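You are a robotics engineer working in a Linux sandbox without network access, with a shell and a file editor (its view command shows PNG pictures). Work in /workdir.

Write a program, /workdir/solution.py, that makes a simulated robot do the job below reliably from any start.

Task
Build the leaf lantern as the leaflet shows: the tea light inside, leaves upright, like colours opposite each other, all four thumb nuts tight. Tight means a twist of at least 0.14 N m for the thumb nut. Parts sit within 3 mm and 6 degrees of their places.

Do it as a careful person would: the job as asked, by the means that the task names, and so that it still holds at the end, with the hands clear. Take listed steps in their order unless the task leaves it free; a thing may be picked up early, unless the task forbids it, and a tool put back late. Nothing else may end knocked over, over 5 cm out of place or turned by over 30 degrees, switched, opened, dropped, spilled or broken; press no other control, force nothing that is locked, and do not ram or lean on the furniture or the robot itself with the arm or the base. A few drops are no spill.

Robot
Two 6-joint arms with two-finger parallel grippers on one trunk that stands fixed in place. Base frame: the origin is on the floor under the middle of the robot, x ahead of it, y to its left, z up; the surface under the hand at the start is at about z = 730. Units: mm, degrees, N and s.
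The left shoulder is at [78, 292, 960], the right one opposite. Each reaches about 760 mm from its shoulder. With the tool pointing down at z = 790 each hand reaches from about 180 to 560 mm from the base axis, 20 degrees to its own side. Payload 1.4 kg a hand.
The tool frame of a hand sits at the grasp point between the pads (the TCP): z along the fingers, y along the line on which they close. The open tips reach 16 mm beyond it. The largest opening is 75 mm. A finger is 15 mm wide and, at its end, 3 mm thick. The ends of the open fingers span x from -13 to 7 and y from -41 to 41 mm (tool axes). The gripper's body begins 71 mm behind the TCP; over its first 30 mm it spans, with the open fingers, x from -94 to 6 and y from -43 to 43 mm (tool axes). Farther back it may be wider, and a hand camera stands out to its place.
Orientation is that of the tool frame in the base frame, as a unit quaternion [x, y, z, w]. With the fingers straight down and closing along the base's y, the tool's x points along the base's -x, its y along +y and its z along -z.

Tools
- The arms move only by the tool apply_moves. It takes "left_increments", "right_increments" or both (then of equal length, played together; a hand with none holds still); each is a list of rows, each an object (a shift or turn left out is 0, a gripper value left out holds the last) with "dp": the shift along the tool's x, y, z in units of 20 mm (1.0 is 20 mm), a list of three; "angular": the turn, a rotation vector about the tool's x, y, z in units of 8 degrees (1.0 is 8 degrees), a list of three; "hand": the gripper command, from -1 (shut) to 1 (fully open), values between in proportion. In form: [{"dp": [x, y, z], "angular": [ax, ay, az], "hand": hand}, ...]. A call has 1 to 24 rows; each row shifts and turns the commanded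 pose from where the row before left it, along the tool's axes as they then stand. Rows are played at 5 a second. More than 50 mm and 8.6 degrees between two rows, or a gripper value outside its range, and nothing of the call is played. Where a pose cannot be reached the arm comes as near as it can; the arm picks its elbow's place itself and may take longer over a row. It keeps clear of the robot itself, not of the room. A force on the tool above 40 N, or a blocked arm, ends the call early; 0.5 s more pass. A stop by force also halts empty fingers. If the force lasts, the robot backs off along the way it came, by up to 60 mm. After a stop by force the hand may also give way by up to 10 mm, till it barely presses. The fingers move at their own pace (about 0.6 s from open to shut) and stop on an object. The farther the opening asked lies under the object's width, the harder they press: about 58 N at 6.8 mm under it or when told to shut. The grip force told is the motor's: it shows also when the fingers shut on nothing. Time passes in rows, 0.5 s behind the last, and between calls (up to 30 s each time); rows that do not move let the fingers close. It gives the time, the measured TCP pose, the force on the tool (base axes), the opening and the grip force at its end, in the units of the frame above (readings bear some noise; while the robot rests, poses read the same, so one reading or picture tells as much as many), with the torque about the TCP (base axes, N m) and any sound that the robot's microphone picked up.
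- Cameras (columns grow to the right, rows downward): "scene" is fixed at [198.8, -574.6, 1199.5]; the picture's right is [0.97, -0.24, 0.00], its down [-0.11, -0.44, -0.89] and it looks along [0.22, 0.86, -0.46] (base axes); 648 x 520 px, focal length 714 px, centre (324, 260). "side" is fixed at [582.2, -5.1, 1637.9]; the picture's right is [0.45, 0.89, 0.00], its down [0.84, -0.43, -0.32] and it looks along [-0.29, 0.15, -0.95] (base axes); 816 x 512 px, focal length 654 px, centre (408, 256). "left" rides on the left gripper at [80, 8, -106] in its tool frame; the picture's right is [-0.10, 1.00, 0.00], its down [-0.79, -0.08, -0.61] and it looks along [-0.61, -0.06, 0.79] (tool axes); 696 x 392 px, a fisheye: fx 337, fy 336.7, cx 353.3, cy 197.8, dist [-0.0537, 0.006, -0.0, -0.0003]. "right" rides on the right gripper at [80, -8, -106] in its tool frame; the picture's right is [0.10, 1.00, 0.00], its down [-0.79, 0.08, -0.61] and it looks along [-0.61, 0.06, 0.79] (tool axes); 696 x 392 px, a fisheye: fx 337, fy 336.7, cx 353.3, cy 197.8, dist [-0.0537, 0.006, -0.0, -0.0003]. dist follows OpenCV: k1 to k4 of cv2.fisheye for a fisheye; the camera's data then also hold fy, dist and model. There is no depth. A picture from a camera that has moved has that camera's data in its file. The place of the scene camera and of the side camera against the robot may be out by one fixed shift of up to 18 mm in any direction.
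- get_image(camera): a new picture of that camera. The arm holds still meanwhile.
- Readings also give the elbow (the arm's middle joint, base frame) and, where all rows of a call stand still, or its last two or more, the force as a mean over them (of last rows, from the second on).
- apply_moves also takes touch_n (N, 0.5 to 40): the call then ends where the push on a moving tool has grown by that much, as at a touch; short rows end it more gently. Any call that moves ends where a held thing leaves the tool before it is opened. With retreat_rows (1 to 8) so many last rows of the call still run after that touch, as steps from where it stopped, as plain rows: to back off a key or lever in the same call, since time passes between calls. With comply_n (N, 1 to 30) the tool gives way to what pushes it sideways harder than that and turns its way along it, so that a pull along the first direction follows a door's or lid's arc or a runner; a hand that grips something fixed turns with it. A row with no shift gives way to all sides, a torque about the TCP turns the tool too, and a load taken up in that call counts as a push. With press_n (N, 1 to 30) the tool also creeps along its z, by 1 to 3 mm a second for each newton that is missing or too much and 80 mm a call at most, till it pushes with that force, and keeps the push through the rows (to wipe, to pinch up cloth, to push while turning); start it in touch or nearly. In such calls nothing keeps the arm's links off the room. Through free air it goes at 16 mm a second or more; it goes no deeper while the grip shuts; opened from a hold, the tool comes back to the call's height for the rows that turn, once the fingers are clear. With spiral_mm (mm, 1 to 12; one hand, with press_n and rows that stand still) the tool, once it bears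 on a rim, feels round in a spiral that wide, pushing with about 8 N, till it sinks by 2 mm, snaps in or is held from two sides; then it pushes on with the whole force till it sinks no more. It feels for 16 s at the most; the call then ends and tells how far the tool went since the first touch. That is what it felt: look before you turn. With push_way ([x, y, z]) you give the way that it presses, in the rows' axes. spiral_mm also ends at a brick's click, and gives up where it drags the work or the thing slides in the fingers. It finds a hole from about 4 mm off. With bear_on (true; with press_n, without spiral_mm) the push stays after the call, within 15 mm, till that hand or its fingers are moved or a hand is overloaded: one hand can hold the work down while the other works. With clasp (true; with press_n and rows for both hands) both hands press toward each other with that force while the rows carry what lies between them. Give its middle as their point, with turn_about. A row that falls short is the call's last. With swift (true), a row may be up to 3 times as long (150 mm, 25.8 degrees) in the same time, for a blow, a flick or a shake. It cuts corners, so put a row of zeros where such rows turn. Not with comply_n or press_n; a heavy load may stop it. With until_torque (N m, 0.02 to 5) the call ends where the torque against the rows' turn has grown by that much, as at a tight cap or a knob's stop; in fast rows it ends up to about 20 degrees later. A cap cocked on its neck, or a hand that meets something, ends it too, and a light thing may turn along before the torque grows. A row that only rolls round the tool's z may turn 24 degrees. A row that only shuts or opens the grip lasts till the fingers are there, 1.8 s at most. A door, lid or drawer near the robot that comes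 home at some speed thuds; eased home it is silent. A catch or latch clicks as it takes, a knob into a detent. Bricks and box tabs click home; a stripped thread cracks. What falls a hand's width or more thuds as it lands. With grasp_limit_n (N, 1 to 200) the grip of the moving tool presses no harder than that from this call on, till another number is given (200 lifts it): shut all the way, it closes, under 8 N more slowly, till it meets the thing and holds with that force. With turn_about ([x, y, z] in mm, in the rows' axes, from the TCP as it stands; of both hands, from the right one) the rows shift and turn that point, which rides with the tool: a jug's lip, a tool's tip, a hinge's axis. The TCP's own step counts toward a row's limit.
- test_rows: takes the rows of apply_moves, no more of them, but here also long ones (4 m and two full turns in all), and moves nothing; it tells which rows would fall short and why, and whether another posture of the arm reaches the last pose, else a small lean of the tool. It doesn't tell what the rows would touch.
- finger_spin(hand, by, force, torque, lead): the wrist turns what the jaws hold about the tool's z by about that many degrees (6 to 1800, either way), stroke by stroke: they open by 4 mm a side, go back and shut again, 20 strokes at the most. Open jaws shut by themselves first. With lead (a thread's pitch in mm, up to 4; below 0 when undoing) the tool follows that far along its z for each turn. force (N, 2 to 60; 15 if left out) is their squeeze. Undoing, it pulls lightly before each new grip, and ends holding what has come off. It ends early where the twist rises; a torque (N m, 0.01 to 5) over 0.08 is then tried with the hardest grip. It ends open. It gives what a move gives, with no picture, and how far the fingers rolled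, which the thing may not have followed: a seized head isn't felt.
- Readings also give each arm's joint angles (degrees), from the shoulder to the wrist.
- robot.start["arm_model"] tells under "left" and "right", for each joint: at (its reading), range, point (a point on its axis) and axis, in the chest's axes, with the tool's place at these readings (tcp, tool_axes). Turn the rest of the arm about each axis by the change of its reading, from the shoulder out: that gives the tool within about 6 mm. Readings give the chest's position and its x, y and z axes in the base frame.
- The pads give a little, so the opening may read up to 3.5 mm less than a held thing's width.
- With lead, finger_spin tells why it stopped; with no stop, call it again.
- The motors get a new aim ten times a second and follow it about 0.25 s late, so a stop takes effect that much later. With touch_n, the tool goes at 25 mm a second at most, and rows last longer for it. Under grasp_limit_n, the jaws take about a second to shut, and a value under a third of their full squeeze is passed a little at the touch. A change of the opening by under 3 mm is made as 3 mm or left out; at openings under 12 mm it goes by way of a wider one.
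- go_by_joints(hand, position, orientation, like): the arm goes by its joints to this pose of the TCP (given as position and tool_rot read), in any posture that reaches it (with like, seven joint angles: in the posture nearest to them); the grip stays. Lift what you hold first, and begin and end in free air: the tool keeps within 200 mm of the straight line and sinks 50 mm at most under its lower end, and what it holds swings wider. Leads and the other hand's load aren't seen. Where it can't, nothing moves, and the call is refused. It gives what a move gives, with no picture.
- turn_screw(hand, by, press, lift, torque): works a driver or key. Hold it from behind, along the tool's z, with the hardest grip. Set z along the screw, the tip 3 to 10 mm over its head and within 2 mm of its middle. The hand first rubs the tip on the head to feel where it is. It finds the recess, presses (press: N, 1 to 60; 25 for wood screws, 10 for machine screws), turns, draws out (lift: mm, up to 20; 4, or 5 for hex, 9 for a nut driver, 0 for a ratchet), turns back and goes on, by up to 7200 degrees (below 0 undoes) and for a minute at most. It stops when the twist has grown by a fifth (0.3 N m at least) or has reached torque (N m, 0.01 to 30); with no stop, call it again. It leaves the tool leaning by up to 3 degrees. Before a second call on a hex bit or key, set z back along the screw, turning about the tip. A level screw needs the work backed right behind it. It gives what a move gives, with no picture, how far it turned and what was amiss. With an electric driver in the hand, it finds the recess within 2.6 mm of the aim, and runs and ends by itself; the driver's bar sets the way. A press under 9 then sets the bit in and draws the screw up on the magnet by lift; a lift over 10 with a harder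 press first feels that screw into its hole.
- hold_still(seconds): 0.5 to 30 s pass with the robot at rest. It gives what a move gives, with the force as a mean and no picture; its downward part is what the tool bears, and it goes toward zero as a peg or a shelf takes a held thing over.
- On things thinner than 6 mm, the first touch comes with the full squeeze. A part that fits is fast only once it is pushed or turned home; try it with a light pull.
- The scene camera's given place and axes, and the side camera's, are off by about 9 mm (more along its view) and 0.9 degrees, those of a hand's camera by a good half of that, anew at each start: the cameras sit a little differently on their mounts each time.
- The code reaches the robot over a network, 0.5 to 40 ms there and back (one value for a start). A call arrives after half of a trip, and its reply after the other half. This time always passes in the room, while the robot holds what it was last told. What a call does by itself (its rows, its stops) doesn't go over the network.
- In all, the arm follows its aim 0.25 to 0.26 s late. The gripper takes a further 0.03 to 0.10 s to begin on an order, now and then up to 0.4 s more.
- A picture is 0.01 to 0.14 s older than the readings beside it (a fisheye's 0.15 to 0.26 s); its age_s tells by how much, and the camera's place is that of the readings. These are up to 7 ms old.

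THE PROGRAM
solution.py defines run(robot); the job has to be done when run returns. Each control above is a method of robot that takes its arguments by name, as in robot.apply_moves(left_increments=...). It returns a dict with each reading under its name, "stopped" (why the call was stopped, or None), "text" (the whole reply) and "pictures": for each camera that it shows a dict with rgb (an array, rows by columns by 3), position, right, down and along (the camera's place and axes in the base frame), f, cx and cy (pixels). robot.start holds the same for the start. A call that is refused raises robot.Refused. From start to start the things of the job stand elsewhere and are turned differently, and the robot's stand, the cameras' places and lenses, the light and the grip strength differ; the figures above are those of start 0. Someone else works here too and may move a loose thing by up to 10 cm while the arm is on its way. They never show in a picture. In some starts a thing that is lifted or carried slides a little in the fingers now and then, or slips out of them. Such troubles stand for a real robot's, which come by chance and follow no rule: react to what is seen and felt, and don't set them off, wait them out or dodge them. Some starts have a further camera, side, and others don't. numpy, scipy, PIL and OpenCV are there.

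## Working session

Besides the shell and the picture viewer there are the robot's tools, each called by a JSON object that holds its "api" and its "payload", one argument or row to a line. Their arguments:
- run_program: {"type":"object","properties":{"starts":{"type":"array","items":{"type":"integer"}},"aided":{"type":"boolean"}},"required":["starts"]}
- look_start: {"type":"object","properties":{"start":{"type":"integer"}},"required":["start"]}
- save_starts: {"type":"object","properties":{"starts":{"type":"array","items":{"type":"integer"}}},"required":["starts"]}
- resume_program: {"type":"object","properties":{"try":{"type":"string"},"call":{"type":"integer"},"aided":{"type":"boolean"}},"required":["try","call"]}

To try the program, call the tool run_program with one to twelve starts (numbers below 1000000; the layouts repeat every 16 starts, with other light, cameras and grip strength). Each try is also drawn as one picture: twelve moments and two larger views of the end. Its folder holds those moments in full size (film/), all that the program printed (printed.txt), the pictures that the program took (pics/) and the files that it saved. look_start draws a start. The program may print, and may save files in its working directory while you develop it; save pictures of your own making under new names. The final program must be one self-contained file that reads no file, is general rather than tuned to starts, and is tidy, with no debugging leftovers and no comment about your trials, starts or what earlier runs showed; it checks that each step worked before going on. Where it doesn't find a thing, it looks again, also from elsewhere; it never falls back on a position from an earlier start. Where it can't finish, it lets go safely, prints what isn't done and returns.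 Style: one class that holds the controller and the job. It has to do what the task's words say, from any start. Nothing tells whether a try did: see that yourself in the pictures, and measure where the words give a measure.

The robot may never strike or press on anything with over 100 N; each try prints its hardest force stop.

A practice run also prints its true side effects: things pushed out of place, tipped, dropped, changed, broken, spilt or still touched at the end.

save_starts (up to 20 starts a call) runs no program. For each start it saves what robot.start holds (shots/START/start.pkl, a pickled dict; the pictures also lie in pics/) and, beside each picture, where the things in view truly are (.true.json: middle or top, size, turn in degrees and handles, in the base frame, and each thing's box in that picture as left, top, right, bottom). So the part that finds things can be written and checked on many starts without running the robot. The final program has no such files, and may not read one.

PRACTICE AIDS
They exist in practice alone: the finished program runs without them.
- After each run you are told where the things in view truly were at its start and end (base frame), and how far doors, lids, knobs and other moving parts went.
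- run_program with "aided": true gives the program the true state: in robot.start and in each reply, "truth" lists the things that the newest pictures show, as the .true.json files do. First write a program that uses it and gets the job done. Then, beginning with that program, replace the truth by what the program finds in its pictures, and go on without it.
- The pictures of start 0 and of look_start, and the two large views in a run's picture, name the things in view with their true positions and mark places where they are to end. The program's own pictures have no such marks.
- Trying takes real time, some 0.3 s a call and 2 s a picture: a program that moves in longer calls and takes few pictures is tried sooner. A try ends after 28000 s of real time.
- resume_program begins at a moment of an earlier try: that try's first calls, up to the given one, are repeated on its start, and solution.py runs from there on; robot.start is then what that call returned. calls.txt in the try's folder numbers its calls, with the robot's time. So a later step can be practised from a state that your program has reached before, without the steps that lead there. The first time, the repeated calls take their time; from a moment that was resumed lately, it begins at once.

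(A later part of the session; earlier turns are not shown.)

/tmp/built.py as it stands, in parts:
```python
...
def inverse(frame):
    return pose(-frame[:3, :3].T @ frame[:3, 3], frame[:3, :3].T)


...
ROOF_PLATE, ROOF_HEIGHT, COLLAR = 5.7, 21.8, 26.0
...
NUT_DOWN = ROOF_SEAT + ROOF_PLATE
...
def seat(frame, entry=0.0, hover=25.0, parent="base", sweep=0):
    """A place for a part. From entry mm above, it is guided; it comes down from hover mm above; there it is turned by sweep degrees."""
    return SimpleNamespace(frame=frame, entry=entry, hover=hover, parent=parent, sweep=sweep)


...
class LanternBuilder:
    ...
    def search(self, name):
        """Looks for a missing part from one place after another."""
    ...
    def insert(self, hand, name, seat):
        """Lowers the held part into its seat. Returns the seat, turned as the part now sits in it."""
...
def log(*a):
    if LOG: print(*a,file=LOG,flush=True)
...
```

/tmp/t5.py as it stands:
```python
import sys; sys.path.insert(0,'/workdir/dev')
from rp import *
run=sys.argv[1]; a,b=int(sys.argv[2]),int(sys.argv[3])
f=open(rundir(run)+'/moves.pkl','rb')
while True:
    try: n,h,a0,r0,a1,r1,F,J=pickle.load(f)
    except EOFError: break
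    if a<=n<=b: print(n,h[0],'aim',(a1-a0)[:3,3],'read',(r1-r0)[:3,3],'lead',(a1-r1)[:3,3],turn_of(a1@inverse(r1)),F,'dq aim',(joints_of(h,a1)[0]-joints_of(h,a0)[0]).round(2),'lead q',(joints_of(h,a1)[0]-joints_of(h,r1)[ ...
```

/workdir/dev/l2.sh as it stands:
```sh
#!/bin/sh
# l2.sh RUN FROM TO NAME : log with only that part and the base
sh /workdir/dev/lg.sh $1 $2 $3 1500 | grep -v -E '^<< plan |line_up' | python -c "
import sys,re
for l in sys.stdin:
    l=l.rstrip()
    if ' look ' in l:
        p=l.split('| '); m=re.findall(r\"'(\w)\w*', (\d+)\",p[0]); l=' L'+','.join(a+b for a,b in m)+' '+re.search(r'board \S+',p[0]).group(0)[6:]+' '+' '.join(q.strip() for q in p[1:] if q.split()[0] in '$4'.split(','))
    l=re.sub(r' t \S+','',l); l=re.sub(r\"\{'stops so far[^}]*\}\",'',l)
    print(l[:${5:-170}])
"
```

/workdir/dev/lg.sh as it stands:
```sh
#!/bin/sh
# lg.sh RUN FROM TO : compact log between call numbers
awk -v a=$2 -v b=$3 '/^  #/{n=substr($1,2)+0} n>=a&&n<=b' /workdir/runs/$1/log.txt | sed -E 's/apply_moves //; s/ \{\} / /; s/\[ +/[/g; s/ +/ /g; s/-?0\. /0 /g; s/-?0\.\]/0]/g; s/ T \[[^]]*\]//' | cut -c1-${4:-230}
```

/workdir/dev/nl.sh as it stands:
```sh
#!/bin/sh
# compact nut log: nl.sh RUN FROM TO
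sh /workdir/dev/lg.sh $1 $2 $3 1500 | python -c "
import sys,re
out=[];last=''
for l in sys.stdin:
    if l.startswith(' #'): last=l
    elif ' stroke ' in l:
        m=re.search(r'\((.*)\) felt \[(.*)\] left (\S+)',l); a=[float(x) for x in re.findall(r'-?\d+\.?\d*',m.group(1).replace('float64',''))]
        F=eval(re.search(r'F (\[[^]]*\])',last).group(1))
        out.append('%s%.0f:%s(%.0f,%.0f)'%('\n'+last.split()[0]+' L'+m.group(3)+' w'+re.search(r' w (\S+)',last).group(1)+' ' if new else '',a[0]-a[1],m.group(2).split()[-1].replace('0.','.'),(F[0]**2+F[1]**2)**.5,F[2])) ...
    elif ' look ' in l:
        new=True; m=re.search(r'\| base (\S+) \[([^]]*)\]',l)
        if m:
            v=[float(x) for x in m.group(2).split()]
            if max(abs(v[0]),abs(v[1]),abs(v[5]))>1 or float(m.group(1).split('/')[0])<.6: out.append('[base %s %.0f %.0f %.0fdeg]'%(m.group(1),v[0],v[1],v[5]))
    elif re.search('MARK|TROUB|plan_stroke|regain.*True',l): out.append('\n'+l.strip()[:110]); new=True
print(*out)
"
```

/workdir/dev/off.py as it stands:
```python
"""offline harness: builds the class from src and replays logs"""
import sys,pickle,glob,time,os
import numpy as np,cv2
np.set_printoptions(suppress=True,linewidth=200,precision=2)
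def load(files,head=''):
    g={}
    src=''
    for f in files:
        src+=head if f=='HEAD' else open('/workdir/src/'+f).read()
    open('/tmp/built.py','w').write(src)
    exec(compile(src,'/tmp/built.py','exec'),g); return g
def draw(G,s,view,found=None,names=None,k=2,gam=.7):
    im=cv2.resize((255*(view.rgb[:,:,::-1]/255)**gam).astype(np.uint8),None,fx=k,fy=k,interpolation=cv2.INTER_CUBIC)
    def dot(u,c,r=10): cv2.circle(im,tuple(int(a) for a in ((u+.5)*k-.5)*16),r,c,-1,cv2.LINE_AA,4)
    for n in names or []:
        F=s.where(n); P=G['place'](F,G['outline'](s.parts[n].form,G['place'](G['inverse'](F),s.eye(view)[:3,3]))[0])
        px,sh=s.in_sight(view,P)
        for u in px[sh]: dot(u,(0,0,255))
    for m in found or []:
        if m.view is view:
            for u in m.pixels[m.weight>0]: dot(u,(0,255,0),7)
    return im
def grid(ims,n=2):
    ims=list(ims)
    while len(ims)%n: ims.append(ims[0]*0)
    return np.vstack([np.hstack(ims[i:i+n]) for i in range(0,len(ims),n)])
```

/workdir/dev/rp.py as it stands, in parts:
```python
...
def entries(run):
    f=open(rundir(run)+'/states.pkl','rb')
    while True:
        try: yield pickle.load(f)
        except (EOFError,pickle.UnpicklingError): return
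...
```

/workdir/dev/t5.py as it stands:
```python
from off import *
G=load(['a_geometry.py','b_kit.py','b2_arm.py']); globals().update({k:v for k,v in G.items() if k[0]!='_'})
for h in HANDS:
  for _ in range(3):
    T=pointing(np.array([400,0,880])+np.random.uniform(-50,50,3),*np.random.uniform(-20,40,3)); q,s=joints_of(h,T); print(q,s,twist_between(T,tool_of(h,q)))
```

View /workdir/v/a.png

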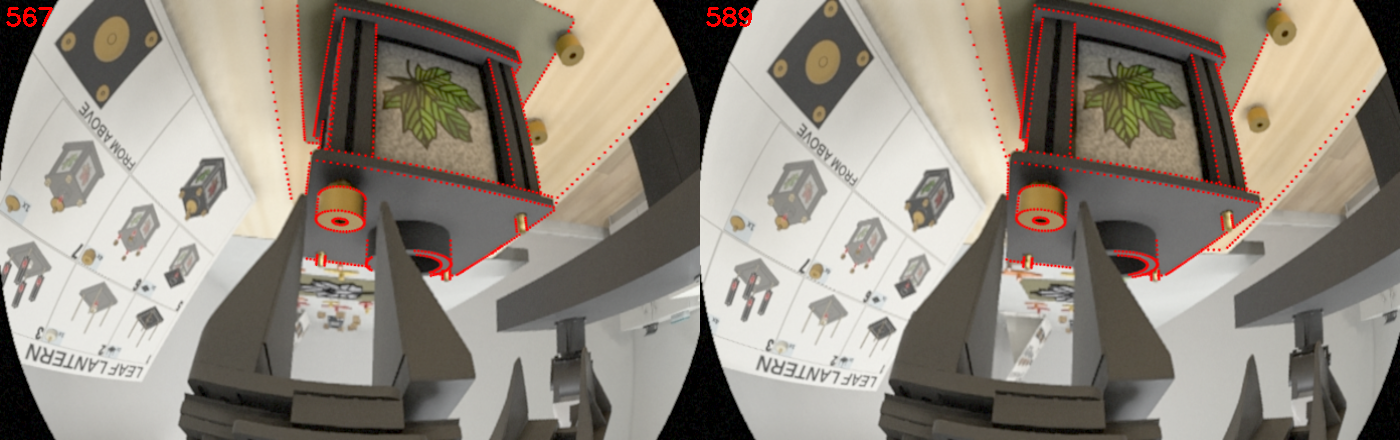

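```bash
cd /workdir; sh dev/l2.sh 021_start17 154 159 base 200; cd dev; python /tmp/t5.py 021_start17 154 159 | cut -c1-130; cd ..; sh dev/l2.sh 021_start17 1086 1109 base 170 | grep -v -E "offset|stroke" ; cd dev; python /tmp/t5.py 021_start17 1096 1109 | cut -c1-130
```

```text
 #155 right 5 w 5.2 F [1.7, -0.4, 0.6]
 Lr156 0.95 base 0.48/322 [-0.51 -0.71 -0.51 -0.27 0.25 -0.12]
<< regain base False 0.5s
 Lr156 0.95 base 0.49/322 [-0.03 -0.15 -0.02 0 -0.03 -0.04]
>> let_go right base seat<[-68.1 -8.4 0 ] z[0 0 1.] yaw 0>
 #157 right 1 w 22.3 F [-1.4, -0.1, 0.0]
>> back_off right
 #158 right 4 w 22.3 F [0.4, 0.6, -0.2]
 Lr159 0.98 base 0.37/395 [-0.84 0.63 -0.03 0.05 0.13 0.29]
<< regain base True 0.5s
 Lr159 1.00 base 0.93/327 [-0.08 0.01 -0.01 -0.02 0.02 0 ]
== MARK 159 bring t=206
>> install [light] seat<[0 0 12.] z[0 0 1.] yaw 0>
<< offset light [0.07 -0.06 -0.2 -0.08 0.12 30 ] 0.0s
== MARK 159 light t=206
>> install [post0 post1 post2 post3] seat<[50 -50 11.] z[0 0 1.] yaw 0>
>> fetch [post0 post1 post2 post3] seat<[50 -50 11.] z[0 0 1.] yaw 0>
<< lookout left None 0.1s
>> pick right post0 <[-3.5 0 76.06] z[0.5 0 -0.87] yaw 180>
>> travel right <[-53.5 150 124.06] z[0.5 0 -0.87] yaw 180> 35
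155 r aim [-31.58  -0.52   0.24] read [-33.5  -1.3   0.4] lead [-5.2  -0.58 -0.27] [-0.15  0.98  0.04] [1.7, -0.4, 0.6] dq aim [ 2
157 r aim [0. 0. 0.] read [-3.6 -0.7 -0.3] lead [-1.6   0.12  0.03] [-0.04  0.42 -0.03] [-1.4, -0.1, 0.0] dq aim [0. 0. 0. 0. 0. 0
158 r aim [ 2.17 -0.56 59.92] read [ 0.9 -2.6 58.1] lead [-0.33  2.16  1.85] [ 0.18 -0.2   0.14] [0.4, 0.6, -0.2] dq aim [-0.19 -5
 #1086 right 1 w 32.5 F [-1.0, 0.2, -0.5]
>> back_off right
 #1087 right 3 w 32.5 F [0.9, 0.2, -1.5]
 Lr1088 1.00 base 1.00/59 [0.1 -0.21 0.17 0.01 0.03 -0.27]
== MARK 1088 faste t=1270
>> install [nut0 nut1 nut2 nut3] seat<[50 -50 122.6] z[0 0 1.] yaw 0>
>> tighten nut0 0.22
>> travel right <[-37.89 -103.2 163.7 ] z[0.01 0 -1. ] yaw -67> 32
 #1089 right 9 w 32.5 F [-2.2, -1.5, -0.2]
 Lr1090 0.98 base 0.99/97 [-0.54 -0.42 -0.01 -0.18 -0.09 0.07]
 #1091 right 3 w 32.5 F [-0.3, 0.0, 1.8]
 Lr1092 0.98 base 0.99/96 [-0.07 0.06 -0.1 -0.02 0.03 0.01]
 #1093 right 1 {'grasp_limit_n': 200} w 20.0 F [0.2, 0.6, 0.3]
 #1094 right 4 {'swift': True} w 20.0 F [-2.8, 1.6, 19.6]
 #1095 right 4 {'swift': True} w 20.0 F [-1.5, 1.1, 19.2]
 #1096 right 4 {'swift': True} w 20.0 F [-2.2, 1.6, 18.1]
 #1097 right 4 {'swift': True} w 20.0 F [-2.1, 1.5, 17.2]
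 #1098 right 4 {'swift': True} w 19.7 F [-1.5, 1.1, 15.5]
 #1099 right 4 {'swift': True} w 19.7 F [-1.3, 0.2, 17.0]
 #1100 right 4 {'swift': True} w 19.7 F [-0.5, 1.0, 17.3]
 #1101 right 4 {'swift': True} w 19.7 F [-0.8, 0.8, 16.5]
 #1102 right 5 {'swift': True} w 19.7 F [-1.1, 1.0, 16.8]
 #1103 right 4 {'swift': True} w 19.7 F [-1.5, 0.8, 15.6]
 #1104 right 4 {'swift': True} w 19.7 F [-0.8, 0.5, 15.3]
 #1105 right 1 w 19.7 F [-5.9, -1.7, -0.1]
 #1106 right 1 w 31.6 F [-1.8, -0.7, 0.4]
>> back_off right
 #1107 right 3 w 31.6 F [-2.1, -1.2, -1.7]
 Lr1108 0.72 base 0.45/57 [0.68 -0.29 0.04 0.01 0.17 -0.23]
<< regain base True 1.4s
 Lr1108 0.95 base 0.94/49 [-0.02 -0.13 -0.02 0.03 0.06 -0.06]
== MARK 1108 faste t=1293
>> install [nut0 nut1 nut2 nut3] seat<[-50 50 122.6] z[0 0 1.] yaw 0>
>> tighten nut2 0.22
>> travel right <[8.35 -17.36 165.79] z[-0.08 0.16 -0.98] yaw -63> 32
 #1109 right 15 w 31.6 F [0.3, 0.0, -1.0]
 Lr1110 0.99 
1096 r aim [-0.2   0.3   0.01] read [-1.1 -1.2 -0.1] lead [ 1.6   5.2  -8.75] [ 1.65 -0.18 -1.22] [-2.2, 1.6, 18.1] dq aim [-0.3  
1097 r aim [-0.19  0.3   0.02] read [-1.  -0.3 -0.3] lead [ 2.41  5.8  -8.43] [ 1.98 -0.19 -1.14] [-2.1, 1.5, 17.2] dq aim [-0.37 
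1098 r aim [-0.11  0.17  0.03] read [-1.4  0.   0.1] lead [ 3.71  5.97 -8.5 ] [ 1.95 -0.53 -1.14] [-1.5, 1.1, 15.5] dq aim [-0.45 
1099 r aim [-0.09  0.19  0.04] read [-0.9  0.3 -0.1] lead [ 4.52  5.86 -8.36] [ 1.73 -0.83 -1.51] [-1.3, 0.2, 17.0] dq aim [-0.51 
1100 r aim [-0.05  0.15  0.05] read [-1.4  0.7 -0.3] lead [ 5.86  5.31 -8.01] [ 1.66 -0.99 -1.07] [-0.5, 1.0, 17.3] dq aim [-0.57 
1101 r aim [-0.02  0.12  0.07] read [-0.9  1.3  0. ] lead [ 6.75  4.12 -7.94] [ 1.63 -1.26 -0.84] [-0.8, 0.8, 16.5] dq aim [-0.61 
1102 r aim [0.03 0.23 0.17] read [-1.6  0.8  0.5] lead [ 8.38  3.55 -8.27] [ 0.82 -2.   -1.58] [-1.1, 1.0, 16.8] dq aim [-1.42  0.
1103 r aim [0.04 0.12 0.1 ] read [-0.4  1.4  0. ] lead [ 8.82  2.27 -8.17] [ 0.43 -2.16 -1.66] [-1.5, 0.8, 15.6] dq aim [-0.7   0.
1104 r aim [0.06 0.11 0.1 ] read [-0.4  0.8  0.2] lead [ 9.27  1.58 -8.27] [ 0.25 -2.23 -1.73] [-0.8, 0.5, 15.3] dq aim [-0.71  0.
1105 r aim [-0.02 -0.03 10.97] read [1.2 1.5 2.4] lead [8.06 0.06 0.3 ] [ 0.08 -1.97 -0.2 ] [-5.9, -1.7, -0.1] dq aim [ 0.2  -0.59
1106 r aim [0. 0. 0.] read [ 5.   2.  -1.3] lead [ 3.06 -1.94  1.6 ] [-0.31 -0.89 -0.29] [-1.8, -0.7, 0.4] dq aim [0. 0. 0. 0. 0. 
1107 r aim [-2.9   1.78 23.4 ] read [ 0.1  1.8 21.6] lead [ 0.06 -1.97  3.4 ] [-0.03 -0.36 -0.12] [-2.1, -1.2, -1.7] dq aim [ 0.15
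1109 r aim [49.51 82.4   4.33] read [49.6 81.5  5.6] lead [-0.03 -1.06  2.13] [-0.02  0.06  0.09] [0.3, 0.0, -1.0] dq aim [  7.89 
```

```bash
cd /workdir; for r in 17 19 32; do echo "== $r"; sh dev/nl.sh 021_start$r 490 1250 | grep -v -E "^#[0-9]+ L\S+ w\S+ (1[0-9][0-9]|60):\S+ *$|regain|MARK" | sed -E 's/<< plan_stroke (\w+) \[(\w+) <[^>]*z(\[[^]]*\])[^>]*> (.*)\].*/\1 \2 \3 \4/; s/\[base [^]]*\]//g' | cut -c1-260 | tail -n 26; done
```

```text
== 17

nut0 right [0 0 -1.] 140.00 -30.00
#588 L2.81 w19.4 170:-.01(3,11)  
#632 L0.10 w19.4 15:.03(2,16) 15:.03(1,14) 15:.06(1,13) 15:.02(1,13) 15:-.02(4,17) 15:-.03(0,16) 15:-.01(2,18) 15:-.04(3,15) 15:-.04(1,16) 15:.01(2,18) 15:.02(2,14) 15:.01(1,16)  
#650 L-0.39 w19.7 15:-.01(2,16) 15:0(2,16) 15:-.01(0,14) 15:-.03(1,15) 15:-.01(0,16) 15:-.01(2,15) 15:-.01(4,17) 15:.01(3,18) 15:0(2,16) 15:.06(4,18) 15:.14(2,18) 7:.32(4,18)  
nut2 left [0.17 0 -0.98] 80.00 -90.00
#703 L4.91 w19.4 170:-.03(1,6)  
#789 L0.09 w20.6 15:.01(1,21) 15:.02(2,18) 15:-.03(3,19) 15:.04(3,18) 15:-.01(3,18) 15:0(2,18) 15:.06(3,17) 15:.12(1,20) 7:.1(2,16) 7:-.02(3,15) 15:.12(1,14) 7:.26(2,13) 
nut1 right [0.17 0 -0.98] 150.00 -20.00
#930 L0.11 w20.3 15:-.03(2,15) 15:0(2,16) 15:.01(2,15) 15:-.02(4,13) 15:.01(0,14) 15:0(2,12) 15:0(2,16) 15:-.04(1,15) 15:0(2,16) 15:-.04(4,13) 15:.03(1,12) 15:.09(3,11) 
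#948 L-0.39 w19.4 7:.19(3,13) 7:.28(1,14) 
nut3 right [0 0 -1.] 160.00 -10.00
#1080 L0.39 w19.4 15:-.02(3,18) 15:.02(2,18) 15:.04(1,18) 15:.11(1,16) 7:.16(3,17) 
nut0 right [0 0 -1.] 150.00 -20.00
#1094 L-0.11 w20.0 7:.09(3,20) 7:.11(2,19) 7:.12(3,18) 7:.14(3,17) 7:.18(2,16) 7:.08(1,17) 7:.09(1,17) 7:.06(1,16) 15:.17(1,17) 7:.18(2,16) 7:.25(1,15)  
nut2 right [0.17 0 -0.98] 150.00 -20.00
#1114 L-0.24 w19.4 7:-.03(1,13) 15:.26(1,11) 7:.36(2,10) 
nut1 right [0.5 0 -0.87] 110.00 0.00
#1127 L-0.27 w19.4 7:.19(5,11) 7:.21(4,14) 7:.14(6,10) 7:.12(3,12) 7:.22(4,10) 7:.25(2,10) 
nut3 right [0 0 -1.] 180.00 10.00
#1142 L-0.40 w20.6 7:.09(2,13) 7:-.03(3,11) 15:.19(2,10) 7:.28(3,14) 
== 19
#698 L5.73 w19.5 67:0(2,0) 
nut3 left [0 0 -1.] 50.00 -120.00
#787 L0.39 w20.7 15:0(3,13) 15:.01(2,17) 15:-.01(1,14) 15:0(3,16) 15:0(0,14) 15:.02(1,15) 15:-.04(3,16) 15:.01(1,14) 15:-.01(1,15) 15:-.01(3,16) 15:-.06(4,15) 15:-.05(5,16) 
#805 L-0.18 w20.7 15:0(3,14) 15:.01(1,14) 15:-.03(2,14) 15:.02(1,14) 15:-.02(3,16) 15:.04(0,15) 15:.08(3,15) 7:.15(2,15) 7:.21(2,15)  
#867 L5.73 w20.7 60:0(2,0)  
nut1 left [0.34 0 -0.94] 60.00 -100.00
#964 L0.17 w20.7 15:0(1,14) 15:0(1,16) 15:.02(2,15) 15:.03(5,12) 15:.14(5,12) 7:.17(4,13) 
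#1002 L5.73 w20.7 67:0(2,1) 
nut0 right [0 0 -1.] 150.00 -20.00
#1020 L4.89 w20.7 170:0(2,7)  
#1039 L3.75 w20.3 170:.01(1,6)  
#1058 L2.48 w20.3 170:.02(2,6)  
#1065 L2.09 w20.7 170:.01(1,3)  
#1079 L1.21 w19.5 170:-.04(2,6)  
#1093 L0.32 w20.7 170:.04(4,5)    
!! TROUBLE 1100 the right hand is held up by something 
nut0 right [0 0 -1.] 130.00 -40.00] 0.4s [base 0.24/32 -1 -0 -0deg
#1108 L-0.02 w20.7 15:.27(4,18) 7:.23(3,17) 
nut2 right [0 0 -1.] 130.00 -40.00
#1120 L-0.43 w19.9 7:.19(2,14) 7:.21(2,15) 7:.25(2,15)  
nut3 right [0 0 -1.] 150.00 -20.00
#1133 L-0.10 w19.5 7:.1(1,12) 7:.22(2,12) 7:.17(4,13) 7:.34(1,11) 
nut1 right [0.17 0 -0.98] 150.00 -20.00
#1147 L-0.65 w20.3 7:.25(3,14) 
nut0 right [0 0 -1.] 150.00 -20.00
#1157 L-0.43 w20.3 7:.06(5,21) 15:.19(3,18) 7:.34(2,16) 
== 32
nut3 left [0 0 -1.] 340.00 170.00
#738 L4.61 w20.0 170:.01(0,6)  
#751 L3.69 w20.4 170:-.03(2,4)  
#758 L3.24 w19.4 170:0(1,3)  
#783 L1.29 w19.4 170:.02(3,6)  
#796 L0.19 w20.7 170:0(2,5)  
#803 L0.22 w20.4 15:-.04(2,14) 15:-.02(2,12) 15:-.03(2,12) 15:-.04(1,14) 15:0(3,15) 15:0(0,12) 15:-.04(3,14) 15:-.01(2,14) 15:-.01(3,11) 15:0(3,13) 15:0(2,13) 15:-.02(2,13) 
#820 L-0.33 w19.3 15:.03(2,13) 15:.02(3,13) 15:-.05(2,12) 15:.02(2,12) 15:-.04(1,13) 15:.01(1,14) 15:0(1,14) 15:.02(2,14) 15:.05(2,15) 15:.01(2,12) 15:-.01(4,14) 15:-.02(3,15)  
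#837 L-0.83 w19.3 15:-.03(2,13) 15:.04(2,13) 15:0(2,12) 15:.03(2,13) 15:.02(1,13) 15:.17(2,12) 7:.23(3,14)  
nut2 left [0 0 -1.] 340.00 170.00
#915 L3.40 w20.1 170:-.02(0,3)  
#922 L2.88 w20.6 170:-.01(3,7)  
#930 L2.30 w20.6 170:0(2,4)  
#944 L1.25 w20.2 170:.01(1,5)  
#952 L0.85 w20.7 170:.02(1,3)  
#959 L0.14 w20.6 170:0(2,5)  
#966 L0.04 w19.5 15:.02(4,17) 15:-.04(4,15) 15:-.03(4,16) 15:.05(5,14) 15:-.01(3,16) 15:.03(2,14) 15:.01(3,17) 15:-.03(3,16) 15:-.03(1,14) 15:0(1,17) 15:0(1,16) 15:-.02(2,14)   
#984 L-0.01 w19.4 15:.01(4,16) 15:.01(4,18) 15:-.01(3,17) 15:.04(3,16) 15:.09(2,16) 7:.13(2,17) 7:.11(1,16) 7:.22(2,15) 
!! TROUBLE 1018 the left hand is held up by something 
!! TROUBLE 1043 the left hand is held up by something 
!! TROUBLE 1054 the left hand is held up by something 
!! TROUBLE 1074 the left hand is held up by something 
!! TROUBLE 1086 the left hand is held up by something 
!! TROUBLE 1101 the left hand is held up by something 
!! TROUBLE 1120 the left hand is held up by something  
!! TROUBLE 1167 the right hand is held up by something 
```

```bash
cd /workdir; cat > /tmp/t10.py <<'E'
import sys,re; sys.path.insert(0,'/workdir/dev')
from rp import *
for run in ('4','14','17','19','32'):
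    tot={}; seat={}; n=0; S={}
    for l in open(f'/workdir/runs/021_start{run}/log.txt'):
        if l.startswith('  #'): n=int(l.split()[0][1:])
        if ' stroke ' in l:
            nm=l.split()[1]; m=re.search(r'\((.*)\) felt \[(.*)\] left (\S+)',l); a=[float(x) for x in re.findall(r'-?\d+\.?\d*',m.group(1).replace('float64',''))]
            if nm not in seat:
                tot[nm]=tot.get(nm,0)+a[0]-a[1]; S.setdefault(nm,[]).append((n,tot[nm]))
                if float(m.group(2).split()[-1])>.105: seat[nm]=(n,tot[nm],float(m.group(3)))
    Z_={}
    for d in entries('021_start'+run):
        P=d['state']['parts']
        if d['tag']=='study' and 'roof' in P:
            for nm in seat:
                if P.get(nm,{}).get('parent')=='base' and d['n']<seat[nm][0] and d['names'][0]==nm:
                    done=max([t for k,t in S[nm] if k<d['n']] or [0]); true=(seat[nm][1]-done)/360
                    rel=(inverse(P['roof']['local'])@P[nm]['local'])[2,3]-ROOF_PLATE
                    Z_.setdefault(nm,[]).append((true,P[nm]['local'][2,3]-NUT_DOWN-true,rel-true))
    for nm in seat:
        z=np.array(Z_[nm]); k=z[:,0]<2
        print(run,nm,'turns %.2f L %.2f'%(seat[nm][1]/360,seat[nm][2]),'late: abs err %.2f sd %.2f, rel roof %.2f sd %.2f'%(z[k,1].mean(),z[k,1].std(),z[k,2].mean(),z[k,2].std()),'early %.2f %.2f'%(z[2:6,1].mean(),z[2:6,2].mean()))
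E
cd dev; python /tmp/t10.py; cd ..; sh dev/l2.sh 021_start32 1003 1019 nut0,nut1,base 170 | grep -v offset | head -40
```

```text
4 nut3 turns 6.07 L -0.72 late: abs err -0.86 sd 0.12, rel roof -0.48 sd 0.32 early -0.99 -0.46
4 nut0 turns 6.26 L -0.28 late: abs err -0.34 sd 0.07, rel roof -0.27 sd 0.04 early -0.72 -0.38
14 nut1 turns 6.05 L -0.19 late: abs err -0.34 sd 0.05, rel roof -0.14 sd 0.07 early -0.43 -0.22
14 nut2 turns 6.15 L -0.49 late: abs err -0.51 sd 0.08, rel roof -0.46 sd 0.06 early -0.64 -0.52
17 nut0 turns 5.85 L -0.81 late: abs err -0.81 sd 0.02, rel roof -0.83 sd 0.03 early -0.45 -0.23
17 nut2 turns 6.08 L -0.20 late: abs err -0.25 sd 0.06, rel roof -0.11 sd 0.05 early -0.46 -0.15
17 nut1 turns 5.88 L -0.39 late: abs err -0.29 sd 0.06, rel roof -0.23 sd 0.05 early -0.18 -0.04
17 nut3 turns 6.00 L 0.27 late: abs err 0.19 sd 0.06, rel roof 0.31 sd 0.05 early -0.21 0.20
19 nut2 turns 6.09 L -0.57 late: abs err -0.64 sd 0.04, rel roof -0.35 sd 0.09 early -0.75 -0.43
19 nut3 turns 6.19 L -0.45 late: abs err -0.33 sd 0.05, rel roof -0.31 sd 0.08 early -0.72 -0.55
19 nut1 turns 6.15 L 0.01 late: abs err -0.04 sd 0.03, rel roof -0.10 sd 0.03 early -0.42 -0.27
19 nut0 turns 6.37 L -0.02 late: abs err 0.19 sd 0.08, rel roof 0.15 sd 0.15 early -0.40 -0.25
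32 nut0 turns 6.19 L -0.41 late: abs err -0.49 sd 0.05, rel roof -0.58 sd 0.05 early -0.55 -0.57
32 nut3 turns 6.14 L -1.03 late: abs err -1.02 sd 0.03, rel roof -0.76 sd 0.08 early -0.81 -0.61
32 nut2 turns 6.09 L -0.20 late: abs err -0.45 sd 0.15, rel roof -0.12 sd 0.28 early -0.48 -0.21
 #1003 left 1 {'grasp_limit_n': 200} w 19.4 F [0.0, 0.9, 0.7]
 Ll1004 0.96 nut1 0.93/45 [0.33 -0.25 0 0 0 0 ] base 1.00/84 [-0.26 0.18 0.07 -0.03 -0.09 -0.06]
 #1005 left 5 w 19.4 F [-0.2, 0.6, -0.8]
 Ll1006 0.89 nut1 0.93/45 [-0.07 0.38 0.22 -0.24 -0.03 -0.01] base 0.97/100 [-0.1 0 -0.12 0.21 0.03 -0.03] nut0 0.44/14 [0 0 -0.01 0 0 0 ]
>> insert left nut1 seat<[-50 -50 122.6] z[0 0 1.] yaw 0>
>> travel left <[103.28 -118.34 162.19] z[0.33 -0.02 -0.94] yaw 177>
 #1007 left 18 w 19.4 F [-1.1, 0.2, 0.0]
 Ll1008,r1009 0.97 nut1 0.89/71 [-0.03 -0.14 -0.09 0.15 -0.12 -0.04] base 0.86/99 [0.91 -0.11 0.28 -0.13 -0.19 0 ] nut0 0.31/109 [-0.01 -0.02 0.14 0 0 0 ]
 #1010 left 2 w 19.4 F [1.0, -1.5, 4.2]
 #1011 left 2 w 19.4 F [1.0, -2.3, 6.9]
 #1012 left 2 w 19.4 F [-0.1, -1.8, 7.1]
 #1013 left 2 w 19.4 F [1.2, -0.4, 6.8]
 Ll1014,r1015 0.98 nut1 0.90/71 [0.03 0.03 0 0.16 -0.02 -0.01] base 0.89/100 [0.14 0.01 -0.02 0.05 0 0.14] nut0 0.40/106 [-0.01 0 -0.28 0 0 0 ]
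 #1016 left 2 w 19.4 F [-1.0, -1.3, 7.2]
 #1017 left 2 w 19.4 F [-3.0, 0.2, 6.6]
 #1018 left 2 w 19.4 F [-1.0, -2.4, 9.5]
>> bar left <[103.06 -117.66 150.82] z[0.34 -0.02 -0.94] yaw 177> is held up by something
!! TROUBLE 1018 the left hand is held up by something
>> recover
>> back_off left
 #1019 left 2 w 19.4 F [-1.9, 1.8, -0.4]
>> back_off right
>> install [nut0 nut1 nut2 nut3] seat<[-50 -50 122.6] z[0 0 1.] yaw 0>
>> fetch [nut1] seat<[-50 -50 122.6] z[0 0 1.] yaw 0>
<< lookout right <[-52.49 -255.98 208.04] z[0.25 0.43 -0.87] yaw -120> 0.1s
>> travel right <[-52.49 -255.98 208.04] z[0.25 0.43 -0.87] yaw -120> 75
```

```bash
cd /workdir; sh dev/l2.sh 021_start19 437 450 pane3,base 190 | grep -v offset | head -40; cd dev;  python /tmp/t5.py 021_start19 438 448 | cut -c1-120; cd ..;  grep -h -B1 "TROUBLE.*out of reach" runs/021_*/log.txt | grep -v -e TROUB -e '^--' | cut -c1-200;  grep -h "out of reach" runs/021_*/log.txt | grep '^  #' | sed -E 's/.*\{(.left|.right)/\1/' | cut -c1-260
```

```text
 #437 right 5 w 2.0 F [-0.9, 0.0, -0.3]
 Lr438 0.89 pane3 0.87/68 [0.05 0.1 0.13 0.03 -0.11 -0.05] base 0.98/96 [-0.48 -0.17 0.31 0 0.08 0.23]
>> insert right pane3 seat<[-50 0 11.] z[0 0 1.] yaw 90>
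>> travel right <[-57.66 -65.81 215.62] z[0 0.26 -0.97] yaw -90>
>> travel left <[-110.86 399.14 233.02] z[0 0 -1.] yaw 175> polite=False
 #439 left 21 w 74.9 F [1.6, 0.2, 1.0]
 #440 right 20 w 2.0 F [-1.1, -0.9, -1.0]
<< lookout left <[-219.65 -7.68 208.72] z[0.48 -0.13 -0.87] yaw 165> 0.1s
>> travel left <[-219.65 -7.68 208.72] z[0.48 -0.13 -0.87] yaw 165> 75
>> travel right <[-110.68 -443.46 232.26] z[0.03 0 -1. ] yaw 179> polite=False
 #441 right 22 w 2.0 F [-0.7, 0.2, 0.7]
 #442 left 21 w 74.9 F [0.6, 0.0, 0.3]
 Lr443 1.00 pane3 0.84/62 [-0.41 -0.32 -0.86 0.04 -0.75 -0.01] base 0.94/91 [0.19 -0.66 -0.07 0.08 0.18 0.1 ]
 #444 right 13 w 2.0 F [-0.6, -6.0, 6.8]
>> bar right <[-57.17 -65.23 209.57] z[0 0.24 -0.97] yaw -89> is held up by something
!! TROUBLE 444 the right hand is held up by something
>> recover
>> back_off left
>> back_off right
 #445 right 3 w 2.0 F [-1.5, -2.7, -1.1]
>> install [pane0 pane3] seat<[-50 0 11.] z[0 0 1.] yaw 90>
>> fetch [pane3] seat<[-50 0 11.] z[0 0 1.] yaw 90>
<< lookout left <[-258.1 2.01 222.66] z[0.48 -0.13 -0.87] yaw 165> 0.1s
>> travel left <[-258.1 2.01 222.66] z[0.48 -0.13 -0.87] yaw 165> 75
 #446 left 3 w 74.9 F [0.3, 0.3, -0.3]
>> pick right pane3 <[0.28 0.34 93.89] z[0.24 0 -0.97] yaw -180>
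>> insert right pane3 seat<[-50 0 11.] z[0 0 1.] yaw 90>
>> travel right <[-57.16 -65.22 216.57] z[0 0.24 -0.97] yaw -89>
 #447 right 13 w 2.0 F [1.1, 0.1, 0.3]
 Lr448,l449 0.80 pane3 0.85/160 [-1.31 -0.36 -1.67 -0.28 0.72 0.1 ] base 0.46/135 [0.48 -0.84 0.1 0.23 0.02 -1.45]
<< regain base True 1.7s
 Lr448,l449 0.93 pane3 0.80/169 [1.07 -0.08 -0.2 -0.06 -0.18 -0.14] base 0.84/146 [0.08 0.27 -0.13 0.28 -0.09 -0.19]
 #450 right 3 w 2.0 F [-2.1, -1.3, -0.7]
 Lr451,l452 0.98 pane3 0.82/143 [0.42 0.25 -0.41 0.12 -0.16 0.03] base 0.86/128 [-0.25 -0.29 -0.09 0 0.12 -0.13]
439 l aim [108.61 407.34  21.45] read [107.7 409.   19.1] lead [-0.2 -0.7  1.8] [-0.    0.23 -0.46] [1.6, 0.2, 1.0] dq a
440 r aim [-182.82  168.17   88.23] read [-182.6  168.3   89.6] lead [-0.51 -0.15  0.99] [ 0.01 -0.36 -0.1 ] [-1.1, -0.9
441 r aim [ -55.99 -372.15   16.01] read [ -55.6 -371.7   18.3] lead [-0.9 -0.6 -1.3] [ 0.11  0.11 -0.46] [-0.7, 0.2, 0.
442 l aim [-109.52 -407.46  -21.1 ] read [-108.7 -407.6  -19. ] lead [-0.91 -0.36 -0.3 ] [ 0.22 -0.15 -0.07] [0.6, 0.0, 
444 r aim [ 57.31 371.57 -23.5 ] read [ 43.9 344.5 -21.4] lead [12.61 26.37 -3.2 ] [ 6.53 -2.56  0.86] [-0.6, -6.0, 6.8]
445 r aim [-12.53 -26.43  13.2 ] read [ 1.5 -1.5  8.8] lead [-1.42  1.44  1.2 ] [ 0.49 -0.   -0.01] [-1.5, -2.7, -1.1] d
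446 l aim [-39.24   9.09  13.97] read [-39.6   8.3  12.6] lead [0.46 0.79 1.37] [ 0.05  0.27 -0.01] [0.3, 0.3, -0.3] dq 
447 r aim [ 9.46 28.77 -4.02] read [ 7.7 29.4 -2.7] lead [ 1.76 -1.03 -1.52] [-0.16 -0.06  0.03] [1.1, 0.1, 0.3] dq aim 
>> bar right <[ 56.37   2.52 152.69] z[ 0.23  0.26 -0.94] yaw -136> did not get there: out of reach
>> bar right <[-172.79  -69.14   67.47] z[ 0.11  0.42 -0.9 ] yaw -101> did not get there: out of reach
>> bar left <[-156.6    64.38   67.64] z[-0.41  0.25 -0.88] yaw 150> did not get there: out of reach
>> bar left <[-156.28   65.26   67.59] z[-0.46  0.13 -0.88] yaw 165> did not get there: out of reach
>> bar left <[-122.23  137.5    42.58] z[ 0.11 -0.4  -0.91] yaw 105> did not get there: out of reach
>> bar left <[-334.24  -84.43  165.02] z[ 0.36 -0.3  -0.88] yaw 140> did not get there: out of reach
>> bar left <[-333.15  -84.36  164.96] z[ 0.36 -0.3  -0.88] yaw 140> did not get there: out of reach
>> bar right <[115.9  -51.84 129.86] z[ 0.17 -0.47 -0.87] yaw 110> did not get there: out of reach
>> bar left <[162.94  26.17 137.88] z[ 0.28 -0.41 -0.87] yaw 125> did not get there: out of reach
'right hand out of reach, approached as far as the arm can': "row 13 (row 13: the arm can't take that pose from this posture; short by 30.0 mm and 1.0 degrees)"}
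'right hand out of reach, approached as far as the arm can': "row 20 (row 20: the arm would meet the robot's body; short by 6.0 mm and 1.0 degrees)"}
'left hand out of reach, approached as far as the arm can': "row 24 (row 24: the arm would meet the robot's body; short by 19.0 mm and 4.0 degrees)"}
'left hand out of reach, approached as far as the arm can': "row 3 (row 3: the arm would meet the robot's body; short by 4.0 mm and 2.0 degrees)"}
'left hand out of reach, approached as far as the arm can': "row 1 (row 1: the arm would meet the robot's body; short by 11.0 mm and 0.0 degrees)"}
'left hand out of reach, approached as far as the arm can': "row 4 (row 4: the arm would meet the robot's body; short by 10.0 mm and 3.0 degrees)"}
'left hand out of reach, approached as far as the arm can': "row 4 (row 4: the arm would meet the robot's body; short by 12.0 mm and 4.0 degrees)"}
'right hand out of reach, approached as far as the arm can': 'row 3 (row 3: joint 4 at its end (1 is at the shoulder); short by 2.0 mm and 8.0 degrees)'}
'left hand out of reach, approached as far as the arm can': "row 5 (row 5: the arm can't take that pose from this posture; short by 2.0 mm and 3.0 degrees)"}
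```

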